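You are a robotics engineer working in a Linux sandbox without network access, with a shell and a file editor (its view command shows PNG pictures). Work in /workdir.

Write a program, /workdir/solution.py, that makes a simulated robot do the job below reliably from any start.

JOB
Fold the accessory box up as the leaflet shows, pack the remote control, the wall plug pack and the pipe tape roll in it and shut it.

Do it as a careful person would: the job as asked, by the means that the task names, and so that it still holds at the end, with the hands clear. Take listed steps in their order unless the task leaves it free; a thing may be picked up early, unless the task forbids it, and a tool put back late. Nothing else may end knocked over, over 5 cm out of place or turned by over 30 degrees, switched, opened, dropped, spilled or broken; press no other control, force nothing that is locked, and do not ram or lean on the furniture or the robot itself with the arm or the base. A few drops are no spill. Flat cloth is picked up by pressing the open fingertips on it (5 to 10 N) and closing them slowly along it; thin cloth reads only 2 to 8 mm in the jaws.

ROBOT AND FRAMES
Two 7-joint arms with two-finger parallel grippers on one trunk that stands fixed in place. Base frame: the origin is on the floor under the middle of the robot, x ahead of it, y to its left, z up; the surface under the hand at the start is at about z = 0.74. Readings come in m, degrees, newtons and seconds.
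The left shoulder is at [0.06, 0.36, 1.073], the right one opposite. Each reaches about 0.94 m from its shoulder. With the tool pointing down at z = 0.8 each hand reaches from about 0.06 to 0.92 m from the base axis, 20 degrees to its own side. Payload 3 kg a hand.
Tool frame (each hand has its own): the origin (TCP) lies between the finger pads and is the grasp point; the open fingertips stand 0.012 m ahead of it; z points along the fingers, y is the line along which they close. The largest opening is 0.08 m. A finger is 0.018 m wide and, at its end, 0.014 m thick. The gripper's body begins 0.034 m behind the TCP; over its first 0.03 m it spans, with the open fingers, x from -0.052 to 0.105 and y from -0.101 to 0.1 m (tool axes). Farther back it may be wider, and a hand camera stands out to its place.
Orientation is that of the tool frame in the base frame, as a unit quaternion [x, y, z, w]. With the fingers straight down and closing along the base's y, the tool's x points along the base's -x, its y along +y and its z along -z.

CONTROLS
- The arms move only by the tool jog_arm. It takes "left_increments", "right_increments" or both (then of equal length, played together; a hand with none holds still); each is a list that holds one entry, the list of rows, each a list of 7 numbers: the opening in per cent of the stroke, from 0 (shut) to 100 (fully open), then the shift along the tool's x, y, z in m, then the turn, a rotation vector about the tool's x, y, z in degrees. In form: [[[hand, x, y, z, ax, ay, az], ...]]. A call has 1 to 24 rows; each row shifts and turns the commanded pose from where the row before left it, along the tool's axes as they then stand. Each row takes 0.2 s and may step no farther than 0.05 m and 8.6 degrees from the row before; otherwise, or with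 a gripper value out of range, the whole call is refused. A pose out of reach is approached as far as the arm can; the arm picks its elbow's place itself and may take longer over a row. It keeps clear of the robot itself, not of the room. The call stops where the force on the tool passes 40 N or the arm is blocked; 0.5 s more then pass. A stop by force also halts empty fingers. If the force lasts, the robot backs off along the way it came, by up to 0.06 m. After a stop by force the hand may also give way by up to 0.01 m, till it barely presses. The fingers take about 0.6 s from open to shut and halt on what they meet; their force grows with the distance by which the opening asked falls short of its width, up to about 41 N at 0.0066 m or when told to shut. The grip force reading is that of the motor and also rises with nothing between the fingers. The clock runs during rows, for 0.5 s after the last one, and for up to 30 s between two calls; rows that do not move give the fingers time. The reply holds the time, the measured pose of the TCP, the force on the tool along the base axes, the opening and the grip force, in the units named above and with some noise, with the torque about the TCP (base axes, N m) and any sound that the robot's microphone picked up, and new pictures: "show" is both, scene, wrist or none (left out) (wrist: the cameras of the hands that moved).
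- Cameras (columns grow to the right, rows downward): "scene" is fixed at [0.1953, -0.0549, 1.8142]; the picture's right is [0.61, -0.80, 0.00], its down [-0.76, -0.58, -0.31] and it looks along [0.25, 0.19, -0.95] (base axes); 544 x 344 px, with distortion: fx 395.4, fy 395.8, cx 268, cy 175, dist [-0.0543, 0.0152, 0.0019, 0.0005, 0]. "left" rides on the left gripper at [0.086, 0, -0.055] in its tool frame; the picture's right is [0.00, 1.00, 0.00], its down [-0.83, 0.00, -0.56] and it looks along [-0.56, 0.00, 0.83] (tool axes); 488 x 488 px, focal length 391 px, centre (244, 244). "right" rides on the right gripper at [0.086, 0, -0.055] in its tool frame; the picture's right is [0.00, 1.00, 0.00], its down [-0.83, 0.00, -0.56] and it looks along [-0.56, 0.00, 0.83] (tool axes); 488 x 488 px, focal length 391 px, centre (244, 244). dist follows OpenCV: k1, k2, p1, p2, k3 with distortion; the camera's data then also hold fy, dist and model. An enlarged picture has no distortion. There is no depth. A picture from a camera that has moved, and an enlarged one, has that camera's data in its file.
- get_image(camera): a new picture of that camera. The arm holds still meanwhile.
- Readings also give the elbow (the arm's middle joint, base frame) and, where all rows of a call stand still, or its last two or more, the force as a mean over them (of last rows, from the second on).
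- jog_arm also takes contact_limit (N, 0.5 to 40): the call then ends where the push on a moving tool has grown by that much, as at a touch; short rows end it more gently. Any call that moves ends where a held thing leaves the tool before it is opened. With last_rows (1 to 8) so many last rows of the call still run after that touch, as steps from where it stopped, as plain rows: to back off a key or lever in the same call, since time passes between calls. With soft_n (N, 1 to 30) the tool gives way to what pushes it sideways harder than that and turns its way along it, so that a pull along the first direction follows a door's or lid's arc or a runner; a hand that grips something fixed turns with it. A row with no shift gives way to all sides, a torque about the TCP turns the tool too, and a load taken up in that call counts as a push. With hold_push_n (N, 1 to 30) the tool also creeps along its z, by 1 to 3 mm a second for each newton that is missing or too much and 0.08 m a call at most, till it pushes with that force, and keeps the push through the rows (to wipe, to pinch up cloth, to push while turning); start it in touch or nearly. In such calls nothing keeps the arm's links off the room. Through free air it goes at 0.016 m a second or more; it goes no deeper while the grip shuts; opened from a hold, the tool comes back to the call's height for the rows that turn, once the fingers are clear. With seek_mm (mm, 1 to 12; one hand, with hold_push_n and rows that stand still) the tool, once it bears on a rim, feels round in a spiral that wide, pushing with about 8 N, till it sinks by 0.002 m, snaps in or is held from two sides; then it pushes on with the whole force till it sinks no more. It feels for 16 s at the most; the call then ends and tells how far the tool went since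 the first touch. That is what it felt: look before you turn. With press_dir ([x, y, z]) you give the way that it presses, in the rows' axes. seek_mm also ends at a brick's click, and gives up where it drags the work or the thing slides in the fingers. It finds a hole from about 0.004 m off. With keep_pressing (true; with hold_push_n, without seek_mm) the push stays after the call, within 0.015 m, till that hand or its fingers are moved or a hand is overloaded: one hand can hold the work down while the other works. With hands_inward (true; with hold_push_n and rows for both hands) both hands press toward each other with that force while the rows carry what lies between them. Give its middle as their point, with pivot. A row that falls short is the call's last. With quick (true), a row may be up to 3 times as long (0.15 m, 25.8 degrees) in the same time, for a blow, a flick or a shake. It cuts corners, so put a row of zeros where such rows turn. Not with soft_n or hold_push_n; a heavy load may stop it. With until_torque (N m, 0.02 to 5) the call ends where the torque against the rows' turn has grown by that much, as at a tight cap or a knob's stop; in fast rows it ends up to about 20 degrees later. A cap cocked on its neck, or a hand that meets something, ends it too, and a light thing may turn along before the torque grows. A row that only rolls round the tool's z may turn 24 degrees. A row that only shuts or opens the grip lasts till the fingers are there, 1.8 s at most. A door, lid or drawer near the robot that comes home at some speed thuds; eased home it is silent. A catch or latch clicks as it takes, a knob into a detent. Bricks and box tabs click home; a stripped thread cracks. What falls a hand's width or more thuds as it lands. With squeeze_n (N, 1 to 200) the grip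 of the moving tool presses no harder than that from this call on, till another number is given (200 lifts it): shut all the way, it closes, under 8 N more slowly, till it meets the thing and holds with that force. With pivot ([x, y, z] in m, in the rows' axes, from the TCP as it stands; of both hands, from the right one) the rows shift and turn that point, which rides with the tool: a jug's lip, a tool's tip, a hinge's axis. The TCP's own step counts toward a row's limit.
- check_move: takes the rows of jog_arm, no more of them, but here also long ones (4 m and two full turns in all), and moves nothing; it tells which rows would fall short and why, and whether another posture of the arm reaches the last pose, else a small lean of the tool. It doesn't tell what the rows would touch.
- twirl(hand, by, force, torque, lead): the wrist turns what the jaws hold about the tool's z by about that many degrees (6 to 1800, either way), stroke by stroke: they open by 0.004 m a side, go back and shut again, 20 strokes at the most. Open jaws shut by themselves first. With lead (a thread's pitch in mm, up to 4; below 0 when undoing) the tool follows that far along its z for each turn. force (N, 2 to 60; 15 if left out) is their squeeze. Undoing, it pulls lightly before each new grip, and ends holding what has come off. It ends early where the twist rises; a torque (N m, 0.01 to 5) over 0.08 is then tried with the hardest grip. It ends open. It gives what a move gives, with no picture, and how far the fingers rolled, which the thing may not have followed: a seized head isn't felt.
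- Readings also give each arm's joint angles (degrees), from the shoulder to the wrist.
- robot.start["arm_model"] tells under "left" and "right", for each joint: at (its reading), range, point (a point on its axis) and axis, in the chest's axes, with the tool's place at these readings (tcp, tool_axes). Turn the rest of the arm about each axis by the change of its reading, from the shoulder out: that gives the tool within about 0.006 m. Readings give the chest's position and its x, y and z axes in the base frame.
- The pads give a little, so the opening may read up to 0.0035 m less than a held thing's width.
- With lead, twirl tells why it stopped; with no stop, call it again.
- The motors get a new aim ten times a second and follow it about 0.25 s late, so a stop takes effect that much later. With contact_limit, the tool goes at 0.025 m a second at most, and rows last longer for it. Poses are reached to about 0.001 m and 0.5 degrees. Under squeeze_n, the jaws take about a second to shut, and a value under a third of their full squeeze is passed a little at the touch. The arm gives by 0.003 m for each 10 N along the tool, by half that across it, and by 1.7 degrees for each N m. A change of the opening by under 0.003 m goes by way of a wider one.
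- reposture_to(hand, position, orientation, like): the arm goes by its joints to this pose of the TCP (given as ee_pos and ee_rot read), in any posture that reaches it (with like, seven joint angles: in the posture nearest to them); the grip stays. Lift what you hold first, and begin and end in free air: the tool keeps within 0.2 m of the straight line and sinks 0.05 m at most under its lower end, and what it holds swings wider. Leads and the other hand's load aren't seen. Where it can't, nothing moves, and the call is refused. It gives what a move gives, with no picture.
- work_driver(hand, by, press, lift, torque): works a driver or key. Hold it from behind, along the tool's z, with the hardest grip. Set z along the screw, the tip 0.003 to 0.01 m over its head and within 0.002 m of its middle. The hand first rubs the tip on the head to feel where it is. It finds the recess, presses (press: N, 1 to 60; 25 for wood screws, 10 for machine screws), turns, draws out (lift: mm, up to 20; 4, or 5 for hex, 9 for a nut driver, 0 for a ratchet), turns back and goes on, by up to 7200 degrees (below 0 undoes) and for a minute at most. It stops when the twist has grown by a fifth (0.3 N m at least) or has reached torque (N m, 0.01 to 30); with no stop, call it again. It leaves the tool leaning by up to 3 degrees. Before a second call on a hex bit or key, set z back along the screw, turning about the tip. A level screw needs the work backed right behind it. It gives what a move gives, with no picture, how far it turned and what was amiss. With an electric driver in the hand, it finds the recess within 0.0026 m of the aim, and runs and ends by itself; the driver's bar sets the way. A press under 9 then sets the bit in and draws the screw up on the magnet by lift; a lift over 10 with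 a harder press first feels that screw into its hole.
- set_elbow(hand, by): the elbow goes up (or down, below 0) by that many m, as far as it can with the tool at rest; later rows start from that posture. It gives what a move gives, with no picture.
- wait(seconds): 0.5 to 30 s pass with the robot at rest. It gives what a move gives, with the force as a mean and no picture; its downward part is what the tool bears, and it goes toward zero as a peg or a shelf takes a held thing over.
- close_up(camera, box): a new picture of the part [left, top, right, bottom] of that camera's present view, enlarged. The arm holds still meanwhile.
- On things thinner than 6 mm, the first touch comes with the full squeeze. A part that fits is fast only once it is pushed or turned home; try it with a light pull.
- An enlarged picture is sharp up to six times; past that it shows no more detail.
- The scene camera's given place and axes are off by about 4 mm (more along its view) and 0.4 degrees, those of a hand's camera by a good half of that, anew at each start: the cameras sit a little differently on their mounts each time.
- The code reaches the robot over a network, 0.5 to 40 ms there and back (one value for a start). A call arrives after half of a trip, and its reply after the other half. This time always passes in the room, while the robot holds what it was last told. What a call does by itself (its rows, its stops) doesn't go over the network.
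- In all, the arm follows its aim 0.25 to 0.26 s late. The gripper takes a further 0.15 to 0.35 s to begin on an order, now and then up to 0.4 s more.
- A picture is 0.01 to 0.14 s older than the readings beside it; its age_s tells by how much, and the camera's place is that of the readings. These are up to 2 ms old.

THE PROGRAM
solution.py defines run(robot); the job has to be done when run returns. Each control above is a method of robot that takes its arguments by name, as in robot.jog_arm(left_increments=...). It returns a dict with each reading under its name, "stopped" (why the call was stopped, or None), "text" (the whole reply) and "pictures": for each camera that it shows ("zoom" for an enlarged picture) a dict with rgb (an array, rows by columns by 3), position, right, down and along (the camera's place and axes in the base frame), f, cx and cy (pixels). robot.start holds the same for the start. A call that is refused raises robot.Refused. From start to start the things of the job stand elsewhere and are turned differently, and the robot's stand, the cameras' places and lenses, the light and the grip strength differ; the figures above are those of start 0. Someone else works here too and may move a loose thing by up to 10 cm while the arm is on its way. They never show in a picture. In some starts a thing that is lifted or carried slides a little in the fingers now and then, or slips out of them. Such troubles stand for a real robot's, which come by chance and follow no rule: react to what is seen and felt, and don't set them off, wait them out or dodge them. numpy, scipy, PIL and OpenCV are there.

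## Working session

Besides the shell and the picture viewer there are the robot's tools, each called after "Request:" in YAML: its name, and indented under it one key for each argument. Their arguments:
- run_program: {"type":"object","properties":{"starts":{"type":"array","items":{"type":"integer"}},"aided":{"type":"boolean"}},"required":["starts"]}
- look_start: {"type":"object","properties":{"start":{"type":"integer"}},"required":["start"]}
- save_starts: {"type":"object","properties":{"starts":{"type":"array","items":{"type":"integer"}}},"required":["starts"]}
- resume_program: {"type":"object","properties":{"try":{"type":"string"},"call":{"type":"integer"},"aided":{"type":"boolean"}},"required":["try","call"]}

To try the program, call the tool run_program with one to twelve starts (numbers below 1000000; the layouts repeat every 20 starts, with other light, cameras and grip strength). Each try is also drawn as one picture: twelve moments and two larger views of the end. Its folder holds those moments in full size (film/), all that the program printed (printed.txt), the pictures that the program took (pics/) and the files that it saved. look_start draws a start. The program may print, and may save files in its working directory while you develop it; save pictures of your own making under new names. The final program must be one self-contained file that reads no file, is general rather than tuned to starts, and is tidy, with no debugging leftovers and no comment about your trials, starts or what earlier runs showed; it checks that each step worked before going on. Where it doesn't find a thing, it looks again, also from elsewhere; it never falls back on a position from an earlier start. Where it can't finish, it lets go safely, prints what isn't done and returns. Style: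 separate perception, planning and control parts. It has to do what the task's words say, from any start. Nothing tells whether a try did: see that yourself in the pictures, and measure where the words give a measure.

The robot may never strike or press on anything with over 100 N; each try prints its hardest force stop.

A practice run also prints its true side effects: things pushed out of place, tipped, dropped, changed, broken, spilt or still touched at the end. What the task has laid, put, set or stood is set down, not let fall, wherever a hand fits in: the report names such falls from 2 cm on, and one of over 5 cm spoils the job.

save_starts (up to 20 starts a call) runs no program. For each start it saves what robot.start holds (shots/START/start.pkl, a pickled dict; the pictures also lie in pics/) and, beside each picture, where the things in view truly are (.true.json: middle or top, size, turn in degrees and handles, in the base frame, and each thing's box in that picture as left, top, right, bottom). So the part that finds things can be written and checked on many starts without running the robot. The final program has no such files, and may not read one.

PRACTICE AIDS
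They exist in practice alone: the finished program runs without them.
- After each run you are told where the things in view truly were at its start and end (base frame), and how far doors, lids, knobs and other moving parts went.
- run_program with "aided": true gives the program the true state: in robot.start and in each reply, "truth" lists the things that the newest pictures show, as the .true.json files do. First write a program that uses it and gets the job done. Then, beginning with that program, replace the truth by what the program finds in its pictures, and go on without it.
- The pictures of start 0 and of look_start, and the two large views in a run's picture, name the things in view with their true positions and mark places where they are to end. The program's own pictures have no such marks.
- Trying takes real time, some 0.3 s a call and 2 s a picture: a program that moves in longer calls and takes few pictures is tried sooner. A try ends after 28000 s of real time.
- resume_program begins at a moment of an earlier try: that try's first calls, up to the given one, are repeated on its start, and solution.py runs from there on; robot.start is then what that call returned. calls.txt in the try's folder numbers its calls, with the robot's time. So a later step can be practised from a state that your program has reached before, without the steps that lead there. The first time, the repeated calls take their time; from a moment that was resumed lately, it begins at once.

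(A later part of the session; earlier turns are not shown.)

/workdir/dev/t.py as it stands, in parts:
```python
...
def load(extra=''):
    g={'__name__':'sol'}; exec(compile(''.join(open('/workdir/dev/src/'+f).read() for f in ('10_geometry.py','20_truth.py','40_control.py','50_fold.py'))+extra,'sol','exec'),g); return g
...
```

```bash
cd /workdir; ls runs/038_start1 runs/039_start1; cut -c1-200 runs/038_start1/printed.txt | head -50;  cut -c1-200 runs/039_start1/printed.txt; tail -5 runs/039_start1/calls.txt | cut -c1-300
```

```text
runs/038_start1:
calls.txt
film
film.png
pics
printed.txt
solution.py

runs/039_start1:
calls.txt
film
film.png
pics
printed.txt
solution.py
 322.2 both box [0, 0, 4] y0.0 t2 bw=84 fw=88 llw=96 | l [-61.5, 48.8, 29.7] F[0, 0, 0] o2.8 q20,23,18,144,-22,14,-32 | r [-61.6, -69.7, 29.1] F[0, 0, 2] o2.7 q17,22,19,149,-9,7,-47
 325.7 swapped box [0, 0, 4] y0.0 t2 bw=84 fw=88 llw=96 | l [-61.4, 48.8, 29.7] F[0, 0, 1] o2.8 q20,23,18,144,-22,14,-32
 332.0 wing 30 box [0, 0, 5] y0.0 t1 bw=87 fw=88 llw=94 l=7 rlw=14 | r [103.8, -163.4, 110.1] F[1, -2, -1] o79.2 q-17,21,34,134,32,24,-70 | l [-61.7, 49.1, 29.7] F[-2, 2, 0] o2.8 q20,23,18,144,-23,14,
 333.6 wing 60 box [0, -1, 8] y0.0 t4 bw=87 fw=88 llw=94 l=4 rlw=50 | r [74.5, -164.3, 109.7] F[1, -2, -1] o79.7 q-12,16,32,140,36,19,-50 | l [-60.4, 47.6, 35.3] F[-1, 2, 0] o2.8 q15,23,23,143,-18,17,
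 335.0 wing 90 box [1, -1, 13] y0.6 t9 bw=87 fw=88 llw=94 l=2 rlw=82 | r [60.9, -153.3, 117.5] F[1, -2, 0] o79.7 q0,12,24,144,28,14,-17 | l [-57.0, 47.4, 45.4] F[0, 1, 0] o2.8 q9,23,29,140,-11,24,-43
 336.6 wing 130 box [3, 0, 17] y1.2 t14 bw=87 fw=88 llw=94 rlw=125 | r [63.0, -124.2, 128.4] F[1, -3, 0] o79.5 q22,11,5,140,-4,20,33 | l [-53.1, 48.3, 53.8] F[0, 3, 0] o2.8 q5,23,32,138,-7,31,-47
 337.9 wing 160 box [4, 0, 17] y1.8 t14 bw=87 fw=88 llw=94 l=-4 rlw=167 | r [82.1, -103.9, 122.9] F[-1, -1, 0] o79.6 q26,15,2,134,-10,24,42 | l [-52.8, 48.2, 54.3] F[0, 2, 0] o2.8 q5,23,32,138,-7,31,-
 339.1 wing 180.0 box [4, 1, 17] y2.4 t14 bw=84 fw=87 llw=94 l=-12 rlw=172 | r [100.8, -97.7, 114.3] F[-3, -2, 3] o79.2 q24,19,3,128,-8,27,40 | l [-52.6, 48.2, 54.8] F[0, 1, 4] o2.8 q5,23,32,137,-7,31
 344.9 left it box [1, 0, 4] y0.0 t2 bw=84 fw=87 llw=94 rlw=96 | l [-61.0, 48.2, 30.1] F[0, 0, 0] o2.8 q19,23,19,143,-22,15,-32
 352.1 on tuck box [1, 0, 4] y0.0 t2 bw=84 fw=87 llw=94 rlw=96 tf=-2 | r [95.7, -45.4, 204.0] F[-1, 0, 0] o2.6 q5,18,24,115,15,53,-70 | l [-60.9, 48.4, 30.2] F[-1, 0, 2] o2.8 q19,23,19,143,-22,15,-32
 353.4 lid 55 box [1, -1, 4] y0.6 t3 bw=84 fw=87 llw=94 l=-22 rlw=96 tf=21 | r [139.5, -44.8, 188.0] F[-2, 1, 6] o2.6 q6,24,22,109,11,50,-70 | l [-60.8, 47.9, 30.3] F[1, 0, 4] o2.8 q19,23,18,143,-22,1
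 356.0 lid 25 box [0, -1, 4] y0.0 t2 bw=84 fw=87 llw=94 l=-53 rlw=96 tf=58 | r [178.8, -45.6, 142.1] F[3, 0, 5] o2.4 q8,31,20,106,7,41,-70 | l [-61.4, 48.6, 29.8] F[0, 0, 2] o2.8 q20,23,18,143,-22,15,
 357.7 lid -8.0 box [-1, 0, 4] y0.0 t2 bw=84 fw=88 llw=94 l=-88 rlw=96 tf=99 | r [187.1, -46.1, 73.1] F[6, -2, 1] o2.6 q10,38,18,108,4,27,-71 | l [-62.6, 48.9, 29.2] F[-6, 2, 0] o2.6 q20,23,18,144,-22
 363.5 eased box [0, 0, 4] y0.0 t2 bw=84 fw=88 llw=94 l=-46 rlw=96 tf=56 | r [164.6, -45.9, 157.1] F[2, -1, 3] o2.6 q8,26,20,113,7,34,-70 | l [-61.8, 48.7, 29.3] F[-4, 0, -1] o2.6 q20,23,18,144,-22,15
 366.8 left it box [0, -1, 4] y0.0 t2 bw=84 fw=88 llw=94 l=-46 rlw=96 tf=55 | l [-61.1, 48.0, 29.7] F[0, 0, 0] o2.6 q19,23,18,143,-22,15,-32
 373.1 open box [0, -1, 1] y0.0 bw=84 fw=88 llw=94 l=-46 rlw=96 tf=55
 380.9 picked box [0, 0, 1] y0.0 bw=84 llw=94 l=-46 rlw=96 tf=55 | l [211.7, 347.3, 8.6] F[0, 0, 0] o0.2 q-2,40,3,111,-4,29,-97
 388.5 down box [0, 0, 1] y0.0 bw=84 fw=88 llw=94 l=-46 rlw=96 tf=55 | l [0.1, 0.5, 28.4] F[0, 0, 0] o0.2 q38,29,3,131,-25,16,-26
 393.2 packed box [0, 0, 1] y0.0 bw=84 fw=88 llw=94 l=-46 rlw=96 tf=55 | l [-30.7, 199.2, 130.0] F[0, 0, -1] o49.0 q20,-4,3,161,-10,17,-57
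 394.0 look box [0, 0, 1] y0.0 bw=84 fw=88 llw=94 l=-46 rlw=96 tf=55
 401.8 tipped box [14, 1, 41] y0.0 t41 bw=84 fw=88 | l [-15.2, 47.9, 103.1] F[0, 0, 2] o2.5 q-2,35,35,111,4,72,-57
 407.6 level box [1, 0, 1] y0.0 bw=84 fw=89 llw=94 l=-46 | l [-99.5, 169.5, 131.5] F[0, 1, 0] o35.8 q-1,-13,37,165,30,25,-81
 409.4 shaken box [1, 0, 1] y0.0 llw=94 rlw=96 tf=55
 416.9 picked box [1, 0, 1] y0.0 bw=84 llw=94 l=-46 rlw=96 tf=55 | r [269.5, -216.2, 11.0] F[0, 0, 0] o69.2 q10,49,3,92,-3,39,103
 424.5 down box [1, 0, 1] y0.0 bw=84 fw=89 l=-46 wpp[-20, -28, 24]y89 | r [-20.0, -28.3, 24.5] F[0, 0, 0] o69.2 q16,29,21,134,-29,22,62
 428.8 packed box [1, 0, 1] y0.0 bw=84 fw=89 llw=94 l=-46 rlw=96 tf=55 wpp[-20, -29, 14]y89 | r [-30.0, -200.0, 128.9] F[-1, 0, 0] o75.2 q-5,-3,29,156,4,27,21
 434.7 picked box [1, 0, 1] y0.0 fw=89 llw=94 rlw=96 wpp[-20, -29, 14]y89 | r [-52.2, -328.6, 15.6] F[0, 0, 0] o49.4 q4,16,-0,162,-5,2,9
 441.4 down box [1, 0, 1] y0.0 bw=84 fw=89 l=-46 wpp[-20, -29, 14]y89 ptr[-21, 39, 25]y108 | r [-20.8, 39.2, 28.3] F[0, 1, 0] o49.0 q33,31,12,126,-15,25,57
 446.3 packed box [1, 0, 1] y0.0 bw=84 fw=89 llw=94 l=-46 rlw=96 tf=55 wpp[-20, -29, 14]y89 ptr[-21, 39, 15]y108 | r [-29.6, -200.0, 130.9] F[0, 1, -1] o55.0 q14,-3,10,156,1,27,22
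 447.0 look box [1, 0, 1] y0.0 bw=84 fw=89 llw=94 l=-46 rlw=96 tf=55 wpp[-20, -29, 14]y89 ptr[-21, 39, 15]y108
 459.2 lid 50 box [1, 0, 2] y0.0 bw=84 fw=89 llw=94 l=-32 rlw=96 tf=57 wpp[-20, -29, 14]y89 ptr[-21, 39, 16]y108 | r [112.4, -35.4, 180.2] F[2, 0, 2] o50.0 q6,18,24,121,10,35,-69
 461.0 lid 65 box [1, 0, 2] y-0.6 bw=84 fw=89 llw=94 l=-16 rlw=96 tf=61 wpp[-20, -29, 14]y89 ptr[-21, 39, 16]y108 | r [75.6, -36.4, 194.1] F[1, 0, 0] o49.9 q6,12,26,127,13,35,-69
 462.7 lid 80 box [1, 0, 2] y-0.6 bw=84 fw=89 llw=94 rlw=96 tf=62 wpp[-20, -29, 14]y89 ptr[-21, 39, 16]y108 | r [38.6, -35.6, 196.9] F[0, 0, 3] o49.9 q6,7,28,133,17,33,-70
 466.0 free box [1, 0, 1] y-0.6 bw=84 llw=94 rlw=96 tf=62 wpp[-20, -29, 14]y89 ptr[-21, 39, 15]y108 | r [38.8, -35.7, 196.5] F[1, 0, 2] o49.9 q6,7,28,133,17,33,-70
 470.3 lid 105 box [1, 0, 1] y-0.6 bw=84 fw=89 llw=94 l=27 rlw=96 tf=60 wpp[-21, -29, 14]y89 ptr[-21, 39, 15]y108 | r [-22.4, -36.1, 183.2] F[0, -1, 0] o50.0 q8,1,31,143,24,29,-71
 472.4 lid 125 box [0, -1, 1] y-0.6 fw=89 llw=94 l=43 rlw=96 tf=60 wpp[-21, -30, 14]y89 ptr[-22, 38, 15]y108 | r [-70.9, -35.6, 157.8] F[0, -1, 0] o50.0 q11,-1,33,150,30,23,-73
 473.8 lid 142 box [0, -1, 1] y-0.6 fw=89 llw=94 l=58 rlw=96 tf=62 wpp[-21, -30, 14]y89 ptr[-22, 38, 15]y108 | r [-94.5, -35.1, 126.4] F[0, -1, 1] o50.3 q13,2,35,153,34,16,-74
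 481.1 left it box [13, -2, 1] y3.4 fw=89 llw=94 l=20 rlw=96 tf=56 wpp[-7, -34, 14]y93 ptr[-12, 36, 15]y112
 481.8 look box [13, -2, 1] y3.4 bw=87 fw=89 llw=94 l=20 rlw=96 tf=56 wpp[-7, -34, 14]y93 ptr[-12, 36, 15]y112
 488.0 gape 60 box [-2, 0, 1] y-0.6 bw=87 llw=94 l=36 rlw=96 tf=56 wpp[-24, -31, 14]y92 ptr[-24, 39, 15]y111 | r [60.9, -36.3, 104.3] F[1, 0, 0] o80.0 q7,44,23,91,10,80,-66
 489.2 gape 45 box [-2, 0, 1] y-0.6 bw=87 fw=89 llw=94 l=50 rlw=96 tf=56 wpp[-24, -31, 14]y92 ptr[-24, 39, 15]y111 | r [46.4, -35.3, 87.6] F[-1, 0, 1] o80.0 q7,44,23,95,10,77,-66
 490.5 gape 29 box [-2, -1, 1] y-1.1 bw=88 fw=89 llw=94 l=64 rlw=96 tf=56 wpp[-24, -31, 14]y92 ptr[-25, 40, 15]y111 | r [33.9, -35.4, 73.1] F[-1, 0, 3] o80.0 q7,43,23,98,10,74,-66
 495.6 bend 75 box [-1, -1, 1] y-1.7 bw=88 fw=89 llw=94 l=65 rlw=96 tf=68 wpp[-23, -32, 14]y92 ptr[-23, 39, 15]y110 | r [33.6, -35.5, 72.3] F[0, 0, 1] o80.0 q7,43,23,98,10,74,-67 | l [-80.7, 1.4, 98.2
 497.0 bend 95 box [1, -1, 1] y-2.9 bw=88 fw=89 llw=94 l=66 rlw=96 tf=85 wpp[-22, -32, 14]y91 ptr[-21, 40, 15]y109 | r [33.7, -35.7, 72.4] F[2, -1, 0] o80.0 q7,43,23,98,10,74,-67 | l [-70.6, 1.9, 90.0
 498.1 bend 110 box [2, -2, 1] y-3.4 bw=88 fw=89 llw=94 l=65 rlw=96 tf=97 wpp[-21, -32, 14]y90 ptr[-19, 40, 15]y109 | r [34.1, -35.8, 72.7] F[3, 0, 1] o80.0 q7,43,23,98,10,74,-66 | l [-62.3, 2.2, 86.9
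 499.2 enter 26 box [2, -2, 1] y-3.4 bw=88 fw=88 llw=94 l=65 rlw=96 tf=97 wpp[-21, -32, 14]y90 ptr[-19, 40, 15]y109 | r [34.0, -35.8, 72.4] F[6, 0, 5] o80.0 q7,43,23,98,10,73,-67 | l [-63.2, 2.1, 84.1
 500.4 enter 23 box [2, -2, 1] y-3.4 bw=88 fw=88 llw=94 l=65 rlw=96 tf=97 wpp[-21, -32, 14]y90 ptr[-19, 40, 15]y109 | r [33.8, -35.7, 72.2] F[9, 0, 11] o80.0 q7,43,23,98,10,73,-67 | l [-64.8, 2.4, 78.
 501.4 enter 21 box [2, -2, 1] y-3.4 bw=88 fw=88 llw=94 l=65 rlw=96 tf=98 wpp[-21, -32, 14]y90 ptr[-19, 40, 15]y109 | r [33.7, -35.7, 72.1] F[9, -1, 16] o80.0 q7,43,23,98,10,73,-67 | l [-66.2, 1.5, 74
 502.7 left tuck box [-3, -2, 1] y-5.2 bw=88 fw=84 llw=94 l=71 rlw=96 tf=68 wpp[-27, -31, 14]y89 ptr[-24, 41, 15]y107 | r [27.3, -35.2, 64.9] F[1, 0, 1] o80.0 q7,43,23,99,10,72,-67 | l [-89.1, 1.2, 80
 505.4 gape 14 box [-5, -3, 1] y-6.3 bw=89 fw=84 llw=94 l=77 rlw=96 tf=56 wpp[-29, -31, 14]y87 ptr[-24, 41, 15]y106 | r [25.3, -35.3, 60.6] F[-1, 0, 2] o80.0 q7,40,24,105,10,64,-68
 382.1 picked box [0, 0, 1] y0.0 bw=85 fw=88 llw=94 l=-46 rlw=96 tf=55 | l [232.0, 438.4, 8.4] F[0, 1, -1] o43.4
 390.3 down box [0, 0, 1] y0.0 bw=85 fw=88 llw=94 l=-46 rlw=96 tf=55 rc[-1, 0, 30]y180 | l [-0.7, -0.2, 28.7] F[0, 0, -1] o43.4
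 394.8 packed box [0, 0, 1] y0.0 bw=85 fw=88 llw=94 l=-46 rlw=96 tf=55 rc[0, 0, 12]y180 | l [-29.0, 199.3, 130.7] F[0, 0, 0] o49.5
 395.6 look box [0, 0, 1] y0.0 bw=85 fw=88 llw=94 l=-46 rlw=96 tf=55 rc[0, 0, 12]y180
 403.6 tipped box [14, 0, 41] y0.0 t40 bw=85 fw=89 llw=94 rc[50, 1, 24]y-180 | l [-14.6, 47.9, 103.2] F[0, -1, 4] o2.7
 409.2 level box [1, 1, 1] y0.0 bw=85 fw=90 llw=94 l=-46 rc[39, 2, 12]y-180 | l [-100.2, 169.5, 129.3] F[1, 1, 0] o35.8
 411.0 shaken box [1, 1, 1] y0.0 llw=94 rlw=96 tf=55 rc[39, 2, 12]y-180
 419.8 picked box [1, 1, 1] y0.0 bw=85 llw=94 l=-46 rlw=96 tf=55 rc[39, 2, 12]y-180 | r [268.3, -216.4, 11.6] F[-1, 0, -1] o69.3
 427.4 down box [1, 1, 1] y0.0 bw=85 fw=90 l=-46 rc[39, 2, 12]y-180 wpp[-20, -28, 24]y89 | r [-19.7, -27.6, 24.7] F[0, 0, 0] o69.3
 431.6 packed box [1, 1, 1] y0.0 bw=85 fw=90 llw=94 l=-46 rlw=96 tf=55 rc[39, 2, 12]y-180 wpp[-20, -28, 14]y90 | r [-29.9, -201.2, 129.2] F[0, 0, 0] o75.2
 437.8 picked box [1, 1, 1] y0.0 fw=90 llw=94 rlw=96 rc[39, 2, 12]y-180 wpp[-20, -28, 14]y90 | r [-52.7, -329.8, 15.2] F[0, -1, 1] o49.1
 444.5 down box [1, 1, 1] y0.0 bw=85 fw=90 l=-46 rc[39, 2, 12]y-180 wpp[-20, -28, 14]y90 ptr[-20, 39, 24]y105 | r [-20.3, 39.1, 27.3] F[0, 0, 0] o49.1
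 449.2 packed box [1, 1, 1] y0.0 bw=85 fw=90 llw=94 l=-46 rlw=96 tf=55 rc[39, 2, 12]y-180 wpp[-20, -28, 14]y90 ptr[-20, 39, 15]y105 | r [-31.6, -200.2, 130.3] F[0, 0, 0] o55.5
 449.9 look box [1, 1, 1] y0.0 bw=85 fw=90 llw=94 l=-46 rlw=96 tf=55 rc[39, 2, 12]y-180 wpp[-20, -28, 14]y90 ptr[-20, 39, 15]y105
 462.1 lid 50 box [-1, 1, 2] y0.0 bw=85 fw=89 llw=94 l=-35 rlw=96 tf=57 rc[35, 2, 12]y-180 wpp[-22, -28, 14]y90 ptr[-21, 39, 16]y105 | r [113.6, -35.8, 180.2] F[0, 1, 1] o50.4
 463.9 lid 65 box [-1, 1, 2] y0.0 bw=85 fw=89 llw=94 l=-18 rlw=96 tf=63 rc[35, 2, 12]y-180 wpp[-22, -28, 14]y90 ptr[-21, 39, 16]y105 | r [75.7, -36.0, 194.7] F[1, 0, 2] o50.6
 465.6 lid 80 box [-1, 1, 2] y0.0 bw=85 fw=89 llw=94 l=-2 rlw=96 tf=63 rc[35, 2, 12]y-180 wpp[-22, -28, 14]y90 ptr[-21, 39, 16]y105 | r [39.9, -35.6, 199.1] F[1, 0, 2] o50.5
 468.9 free box [-1, 1, 1] y0.0 bw=85 llw=94 l=-2 rlw=96 tf=63 rc[35, 2, 12]y-180 wpp[-22, -28, 14]y90 ptr[-21, 39, 15]y105 | r [39.4, -35.3, 199.4] F[0, -1, 1] o50.5
 473.9 lid 105 box [-1, 1, 1] y0.0 bw=85 fw=89 llw=94 l=23 rlw=96 tf=62 rc[35, 2, 12]y-180 wpp[-22, -28, 14]y90 ptr[-21, 39, 15]y105 | r [-18.0, -35.2, 186.9] F[0, 0, 1] o50.5
 476.1 lid 125 box [-1, 1, 1] y0.0 fw=89 llw=94 l=41 rlw=96 tf=61 rc[35, 2, 12]y-180 wpp[-22, -28, 14]y90 ptr[-21, 39, 15]y105 | r [-70.6, -36.1, 161.2] F[0, 1, 1] o50.5
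 477.4 lid 142 box [-1, 1, 1] y-0.6 fw=89 llw=94 l=56 rlw=96 tf=62 rc[35, 2, 12]y-180 wpp[-22, -27, 14]y90 ptr[-21, 39, 15]y105 | r [-95.0, -35.1, 129.8] F[0, 0, 2] o51.0
 483.9 left it box [16, 2, 1] y5.7 fw=89 llw=94 l=18 rlw=96 tf=56 rc[51, 7, 12]y-174 wpp[-3, -29, 14]y96 ptr[-8, 38, 15]y111
 484.7 look box [16, 2, 1] y5.7 bw=87 fw=89 llw=94 l=18 rlw=96 tf=56 rc[51, 7, 12]y-174 wpp[-3, -29, 14]y96 ptr[-8, 38, 15]y111
 492.7 gape 60 box [-5, 0, 1] y-2.3 bw=87 llw=94 l=33 rlw=96 tf=56 rc[30, 0, 12]y-176 wpp[-28, -28, 14]y94 ptr[-24, 40, 15]y109 | r [58.0, -37.3, 111.4] F[0, 0, 0] o80.0
 494.1 gape 45 box [-5, 0, 1] y-2.3 bw=87 fw=89 llw=94 l=48 rlw=96 tf=56 rc[30, 0, 12]y-176 wpp[-28, -28, 14]y94 ptr[-24, 40, 15]y109 | r [44.1, -36.7, 90.6] F[1, -1, 1] o80.1
 495.2 gape 34 box [-6, 0, 1] y-2.3 bw=87 fw=89 llw=94 l=58 rlw=96 tf=56 rc[30, 1, 12]y-176 wpp[-29, -28, 14]y93 ptr[-25, 40, 15]y108 | r [33.3, -36.0, 80.3] F[2, -1, 2] o80.1
 500.3 bend 75 box [0, -1, 1] y-3.4 bw=87 fw=89 llw=94 l=61 rlw=96 tf=74 rc[36, -2, 12]y-177 wpp[-23, -29, 14]y92 ptr[-18, 39, 15]y107 | r [33.6, -35.8, 79.8] F[0, 0, 0] o80.1 | l [-70.5, 1.4, 107.6] 
 501.6 bend 95 box [1, -2, 1] y-4.6 bw=87 fw=89 llw=94 l=62 rlw=96 tf=93 rc[37, -2, 12]y-178 wpp[-22, -30, 14]y92 ptr[-17, 39, 15]y107 | r [33.9, -36.0, 80.0] F[2, -1, 1] o80.1 | l [-61.1, 1.0, 99.5] 
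 503.0 bend 114 box [3, -1, 1] y-5.7 bw=87 fw=89 llw=94 l=62 rlw=96 tf=108 rc[39, -2, 12]y-179 wpp[-21, -29, 14]y91 ptr[-15, 40, 15]y106 | r [34.2, -36.0, 80.3] F[3, 0, 0] o80.1 | l [-52.1, 1.3, 94.8]
 504.1 enter 28 box [3, -2, 1] y-5.7 bw=87 fw=89 llw=94 l=65 rlw=96 tf=106 rc[39, -2, 12]y-179 wpp[-21, -30, 14]y91 ptr[-14, 40, 15]y106 | r [34.5, -37.1, 73.4] F[3, -1, 2] o80.1 | l [-54.1, 1.6, 88.3
 505.3 enter 25 box [3, -2, 1] y-5.7 bw=87 fw=89 llw=94 l=68 rlw=96 tf=104 rc[39, -2, 12]y-179 wpp[-21, -29, 14]y91 ptr[-14, 40, 15]y106 | r [34.3, -36.3, 69.7] F[3, -1, 1] o80.1 | l [-56.6, 1.9, 82.2
 506.4 enter 22 box [3, -2, 1] y-5.7 bw=87 fw=89 llw=94 l=71 rlw=96 tf=102 rc[39, -2, 12]y-179 wpp[-21, -29, 14]y91 ptr[-14, 40, 15]y106 | r [34.3, -36.1, 66.2] F[3, -1, 3] o80.1 | l [-58.8, 1.5, 77.1
 507.8 left tuck box [3, -2, 1] y-5.7 bw=87 fw=87 llw=94 l=71 rlw=96 tf=97 rc[39, -3, 12]y-179 wpp[-21, -30, 14]y91 ptr[-14, 40, 15]y105 | r [33.6, -35.9, 65.8] F[2, 0, 1] o80.1 | l [-83.6, 0.7, 87.9]
 511.5 gape 14 box [0, -4, 1] y-6.9 bw=87 fw=84 llw=94 l=78 rlw=96 tf=93 rc[36, -5, 12]y-180 wpp[-25, -31, 14]y90 ptr[-17, 38, 15]y105 | r [30.4, -36.7, 62.0] F[1, -1, 3] o80.1
 512.7 gape 7 box [-2, -4, 1] y-6.9 bw=88 fw=84 llw=94 l=87 rlw=96 tf=90 rc[35, -5, 12]y-180 wpp[-26, -32, 14]y90 ptr[-18, 38, 15]y104 | r [28.1, -36.3, 55.5] F[1, -1, 3] o80.1
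 513.8 gape 0 box [-2, -5, 1] y-7.4 bw=88 fw=84 llw=94 l=94 rlw=96 tf=85 rc[34, -5, 12]y180 wpp[-27, -31, 14]y89 ptr[-18, 38, 15]y104 | r [27.5, -36.2, 50.9] F[1, 0, 1] o80.1
 514.6 gape -3 box [-2, -5, 1] y-7.4 bw=88 fw=84 llw=94 l=95 rlw=96 tf=84 rc[34, -5, 12]y180 wpp[-27, -31, 14]y89 ptr[-18, 38, 15]y104 | r [27.4, -36.3, 49.4] F[2, 0, 8] o80.1
 520.5 shut box [-2, -5, 1] y-7.4 bw=88 fw=84 llw=94 l=94 rlw=96 tf=84 rc[34, -5, 12]y180 wpp[-27, -31, 14]y89 ptr[-18, 38, 15]y104 | r [27.0, -35.7, 109.9] F[0, -1, 0] o80.1
False
 534.2 end bw=88 fw=84 l=94 tf=84
255 514.6 s jog_arm
256 519.1 s wait
257 520.5 s jog_arm
258 523.6 s jog_arm
259 534.2 s wait
```

```bash
cd /workdir; for r in 037 038; do f=runs/${r}_start1/solution.py; echo == $f; tac $f | sed '/^def run/q' | tac; done; cat runs/037_start1/printed.txt | cut -c1-200 | head -30; python -c "
import pickle
S=pickle.load(open('shots/1/start.pkl','rb'))
print(S.keys()); print(S['text']); 
for k,p in S['pictures'].items(): print(k,{a:(b if a!='rgb' else b.shape) for a,b in p.items()})
"
```

```text
== runs/037_start1/solution.py
def run(robot):
    global QUIET
    job = Job(robot); arms = job.arms
    box = job.box = Frame((0.46, 0, 0.74), 0)
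    side = LEFT
    arms.aim[RIGHT] = job.tipped(RIGHT, 0, 5)._replace(opening=0, position=arms.aim[RIGHT].position)
    arms.insist({side: [job.straddling(side, (84, 27), 22, 0)] * 2}, 20)
    job.press_tabs_home(side)
    arms.jaws(side, 26)
    arms.move({side: [box.pose((0, side * 100.3, 90), attitude(side)), box.pose((0, side * 170, 140), attitude(side))]}, show='both')
    arms.move({RIGHT: job.holding(RIGHT, -HOLD_AT)}, 20)
    job.log('rolled', RIGHT)
    QUIET = ('lbe', 'lfe', 'low', 'rbe', 'rfe', 'row')
    job.fold_wing(LEFT)
    arms.jaws(LEFT, 80, rows=1, show='both')
    job.swap_holder(LEFT)
    job.fold_wing(RIGHT)
    arms.jaws(RIGHT, 80, rows=1, show='both')
    job.grip_tuck(RIGHT)
    job.open_lid_wide(RIGHT)
    job.leave_front_wall(LEFT)
    arms.move({LEFT: job.standby(LEFT), RIGHT: job.standby(RIGHT)}, show='both')
    job.log('end')
== runs/038_start1/solution.py
def run(robot):
    global QUIET, JOINTS
    job = Job(robot); arms = job.arms
    box = job.box = Frame((0.46, 0, 0.74), 0)
    arms.aim[RIGHT] = arms.aim[RIGHT]._replace(opening=0)
    job.hold_at[LEFT] = HOLD_INSIDE_WING
    QUIET = ('lbe', 'lfe', 'low', 'rbe', 'rfe', 'row', 'liw', 'riw', 'lwt', 'rwt')
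    def look(side):
        arms.jaws(side, arms.aim[side].opening, rows=1, show='both'); job.log('look')
    job.swap_holder(LEFT)
    job.fold_wing(RIGHT)
    job.grip_tuck(RIGHT)
    job.open_lid_wide(RIGHT)
    job.leave_front_wall(LEFT)
    arms.move({LEFT: job.standby(LEFT), RIGHT: job.standby(RIGHT)}, show='both')
    job.log('open')
    job.box = job.eyes.box()
    job.pack(LEFT, 'remote control')
    look(LEFT)
    job.shake_down(LEFT)
    arms.move({LEFT: job.standby(LEFT, 90)}, show='scene')
    job.log('shaken')
    job.pack(RIGHT, 'wall plug pack')
    job.pack(RIGHT, 'pipe tape roll')
    look(RIGHT)
    job.bring_lid_forward(RIGHT)
    look(RIGHT)
    job.box = job.eyes.box()
    job.shut_lid(RIGHT)
    print(arms.clicked)
    arms.move({LEFT: job.standby(LEFT), RIGHT: job.standby(RIGHT)}, show='both')
    arms.rest(10)
    job.log('end')
 285.4 squeezed False box [1, 0, 1] y0.0 bw=85 fw=89 lfe=90 liw=108 low=90 rfe=90 riw=100 row=90 rwt=80 | l [0.1, 99.7, 27.5] F[-1, 0, 8] o9.5 q40,23,-6,140,8,17,28
 294.3 rolled box [0, 0, 3] y0.0 t1 bw=85 fw=89 lfe=90 liw=98 low=90 lwt=81 rfe=90 riw=100 row=90 rwt=80 | r [-60.7, -70.1, 28.5] F[0, 0, 0] o2.6 q17,22,19,148,-8,7,-47
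 302.3 wing 30 box [0, 0, 5] y0.0 t1 bw=87 fw=89 liw=98 llw=14 lwt=81 l=6 riw=100 rwt=79 | l [103.8, 163.0, 110.8] F[2, 2, 0] o80.1 q-17,21,35,134,33,25,-70 | r [-61.2, -70.0, 28.7] F[-1, -2, -1] o2.8
 303.6 wing 60 box [1, 0, 8] y0.0 t3 bw=87 fw=89 liw=98 llw=47 lwt=81 riw=100 rwt=79 | l [74.6, 164.8, 109.3] F[1, 2, 0] o80.1 q-12,16,32,140,37,19,-50 | r [-59.7, -70.3, 34.4] F[-1, -1, 0] o2.8 q12,2
 305.0 wing 90 box [1, -1, 14] y0.0 t9 bw=87 fw=89 liw=98 llw=79 lwt=81 riw=100 rwt=79 | l [59.9, 153.0, 117.4] F[0, 2, 0] o80.1 q0,12,24,144,29,14,-17 | r [-57.1, -70.2, 45.5] F[0, -2, -1] o2.7 q5,21
 306.5 wing 130 box [4, -1, 17] y-1.2 t13 bw=87 fw=88 liw=98 llw=124 lwt=81 riw=100 rwt=79 | l [63.5, 124.9, 127.0] F[0, 3, 0] o80.1 q22,11,4,140,-4,20,33 | r [-53.2, -69.6, 53.4] F[0, -2, -1] o2.7 q2
 307.9 wing 160 box [5, -2, 17] y-1.8 t14 fw=88 liw=98 llw=164 lwt=81 l=-4 riw=100 rwt=79 | l [81.7, 103.5, 123.5] F[-2, 2, 0] o80.1 q26,15,2,134,-9,24,42 | r [-52.5, -70.4, 54.4] F[2, -1, 1] o2.7 q2,
 309.1 wing 180.0 box [5, -2, 17] y-2.4 t14 fw=88 liw=98 llw=172 lwt=81 l=-11 riw=100 rwt=79 | l [100.8, 97.8, 114.2] F[-2, 2, 3] o80.1 q25,19,3,128,-8,27,40 | r [-52.6, -70.0, 55.2] F[1, -1, 2] o2.7 
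 314.7 left it box [0, 0, 3] y0.0 t1 bw=84 fw=88 liw=98 llw=96 lwt=81 riw=100 rwt=79 | r [-61.6, -69.7, 28.6] F[0, 0, 0] o2.6 q18,22,18,149,-9,7,-46
 322.3 both box [0, 0, 3] y0.0 t2 bw=84 fw=88 liw=98 llw=92 lwt=81 riw=100 rwt=79 | l [-61.6, 56.6, 29.5] F[0, 0, 0] o2.7 q18,22,18,145,-21,12,-34 | r [-61.6, -69.7, 29.0] F[0, 0, 1] o2.6 q18,22,18,14
 325.8 swapped box [0, 0, 3] y0.0 t2 bw=84 fw=88 liw=98 llw=92 lwt=81 riw=100 rwt=79 | l [-61.5, 56.3, 29.7] F[-1, 0, 1] o2.7 q18,22,18,145,-21,13,-34
 332.1 wing 30 box [0, 0, 4] y0.0 t2 bw=87 fw=88 liw=98 llw=84 lwt=81 l=7 riw=100 rlw=14 rwt=79 | r [104.5, -163.2, 110.1] F[1, -2, 0] o79.3 q-17,21,34,133,32,24,-70 | l [-61.8, 56.7, 29.5] F[-1, 2, 0
 333.4 wing 60 box [1, -2, 7] y0.6 t4 bw=87 fw=88 liw=98 llw=84 lwt=81 l=4 riw=100 rlw=49 rwt=79 | r [74.9, -164.6, 110.1] F[1, -2, 0] o79.4 q-12,16,32,140,37,19,-51 | l [-60.6, 55.1, 34.8] F[-1, 2, 0
 335.0 wing 90 box [2, -1, 13] y0.6 t9 bw=87 fw=88 liw=98 llw=84 lwt=81 l=2 riw=100 rlw=80 rwt=79 | r [60.7, -153.4, 117.5] F[0, -2, -1] o79.4 q0,12,24,144,28,14,-17 | l [-56.8, 55.3, 45.3] F[0, 1, 1]
 336.5 wing 130 box [4, 1, 17] y1.2 t13 bw=87 fw=88 liw=98 llw=84 lwt=81 riw=100 rlw=126 rwt=79 | r [63.0, -123.1, 128.5] F[0, -2, -1] o79.3 q22,11,5,140,-4,20,33 | l [-53.2, 56.4, 54.1] F[1, 2, 1] o2
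 337.9 wing 160 box [4, 1, 17] y1.8 t14 bw=87 fw=88 liw=98 lwt=81 l=-4 riw=100 rlw=168 rwt=79 | r [82.3, -104.2, 122.8] F[0, -2, 1] o79.4 q26,15,2,133,-10,24,42 | l [-53.1, 56.6, 54.5] F[1, 2, 1] o2.7
 339.0 wing 180.0 box [4, 2, 16] y2.4 t14 bw=84 fw=88 liw=98 lwt=81 l=-11 riw=100 rlw=172 rwt=79 | r [99.6, -97.8, 114.1] F[-2, -2, 3] o79.3 q24,19,4,128,-8,27,40 | l [-53.0, 56.5, 55.1] F[2, 2, 3] o2
 344.6 left it box [0, -1, 4] y0.0 t2 bw=84 fw=88 liw=98 llw=84 lwt=81 riw=100 rlw=96 rwt=79 | l [-61.5, 55.6, 29.9] F[-1, 0, 2] o2.7 q18,22,19,145,-21,13,-34
 352.2 on tuck box [0, -1, 4] y0.0 t2 bw=84 fw=88 llw=84 riw=100 rlw=96 rwt=79 tf=-2 | r [95.7, -45.2, 205.3] F[0, -1, 0] o2.6 q5,18,24,115,15,53,-70 | l [-61.5, 55.5, 30.2] F[-1, 0, 0] o2.7 q18,22,18
 353.6 lid 55 box [1, -1, 4] y0.6 t2 bw=84 fw=87 llw=84 l=-23 riw=100 rlw=96 rwt=79 tf=22 | r [140.2, -45.1, 188.6] F[0, 2, 8] o2.6 q6,24,22,109,11,50,-70 | l [-60.9, 55.3, 30.4] F[0, -1, 4] o2.7 q18,
 356.1 lid 25 box [0, -1, 4] y0.0 t2 bw=84 fw=87 llw=84 l=-55 riw=100 rlw=96 rwt=79 tf=59 | r [179.4, -45.7, 141.4] F[2, -1, 5] o2.4 q8,32,20,105,8,42,-71 | l [-61.6, 55.8, 30.0] F[-2, 1, 2] o2.7 q19,
 358.0 lid -8.0 box [-1, -1, 4] y0.0 t2 bw=84 fw=88 llw=84 l=-89 riw=100 rlw=96 rwt=79 tf=99 | r [187.5, -46.8, 72.3] F[6, -1, 2] o2.4 q9,38,18,108,5,28,-71 | l [-62.5, 55.8, 29.8] F[-4, 2, 1] o2.9 q1
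 363.8 eased box [0, -1, 3] y0.0 t2 bw=85 fw=88 llw=84 l=-48 riw=100 rlw=96 rwt=79 tf=58 | r [165.7, -45.8, 156.0] F[3, -1, 2] o2.6 q8,26,20,113,7,34,-70 | l [-62.1, 55.8, 29.5] F[-3, 1, 1] o2.9 q19,2
 367.9 left it box [1, -1, 4] y0.0 t2 bw=85 fw=88 llw=84 l=-48 riw=100 rlw=96 rwt=79 tf=56 | l [-61.2, 55.7, 29.7] F[0, 1, 1] o2.9 q18,22,18,145,-21,13,-34
 374.5 end box [0, -1, 1] y0.0 bw=85 fw=88 liw=98 llw=84 lwt=81 l=-47 riw=100 rlw=96 rwt=79 tf=56
dict_keys(['stopped', 'text', 'time', 'left_ee_pos', 'left_ee_rot', 'left_ft_force', 'left_moment', 'left_gripper_width', 'left_grip_force', 'left_joint angles', 'left_elbow', 'right_ee_pos', 'right_ee_rot', 'right_ft_force', 'right_moment', 'right_gripper_width', 'right_grip_force', 'right_joint angles', 'right_elbow', 'chest position', 'chest axes', 'pictures', 'arm_model'])
time: 0.0
left_ee_pos: [0.6196, 0.1853, 0.9933]
left_ee_rot: [0.0, 1.0, 0.0, 0.0]
left_ft_force: [-0.6, 0.4, 0.2]
left_moment: [-0.03, 0.03, 0.02]
left_gripper_width: 0.0802
left_grip_force: 0.1
left_joint angles: [11.5, 11.3, 6.0, 116.0, -1.5, 52.8, 18.3]
left_elbow: [0.1983, 0.3205, 1.3675]
right_ee_pos: [0.5023, -0.2724, 1.0495]
right_ee_rot: [0.0, 1.0, 0.0, 0.0]
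right_ft_force: [-0.5, 0.6, 0.2]
right_moment: [0.02, -0.01, 0.0]
right_gripper_width: 0.0801
right_grip_force: 0.0
right_joint angles: [5.7, -15.2, 5.3, 138.6, 1.7, 56.5, 9.9]
right_elbow: [0.0569, -0.3542, 1.4008]
chest position: [0.0, 0.0, 1.0731]
chest axes: [[1.0, -0.0002, 0.0], [0.0002, 1.0, 0.0], [0.0, 0.0, 1.0]]
scene {'position': array([ 0.0919, -0.0122,  2.1566]), 'right': array([-0.0108, -0.9999,  0.    ]), 'down': array([-0.9554,  0.0104, -0.295 ]), 'along': array([ 0.295 , -0.0032, -0.9555]), 'f': 442.3, 'cx': 268.0, 'cy': 175.0, 'fy': 442.8, 'dist': array([-0.0543,  0.0152,  0.0019,  0.0005,  0.    ]), 'model': 'radial', 'age_s': 0.037, 'rgb': (344, 544, 3)}
right {'position': array([ 0.4168, -0.2725,  1.1035]), 'right': array([-4.0e-04,  1.0e+00,  1.8e-03]), 'down': array([ 8.261e-01, -7.000e-04,  5.634e-01]), 'along': array([ 0.5634,  0.0017, -0.8261]), 'f': 391.2, 'cx': 244.0, 'cy': 244.0, 'age_s': 0.04, 'rgb': (488, 488, 3)}
left {'position': array([0.5338, 0.1857, 1.0482]), 'right': array([-6.0e-04,  1.0e+00,  1.9e-03]), 'down': array([ 8.262e-01, -6.000e-04,  5.633e-01]), 'along': array([ 0.5633,  0.0019, -0.8262]), 'f': 391.2, 'cx': 244.0, 'cy': 244.0, 'age_s': 0.022, 'rgb': (488, 488, 3)}
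```

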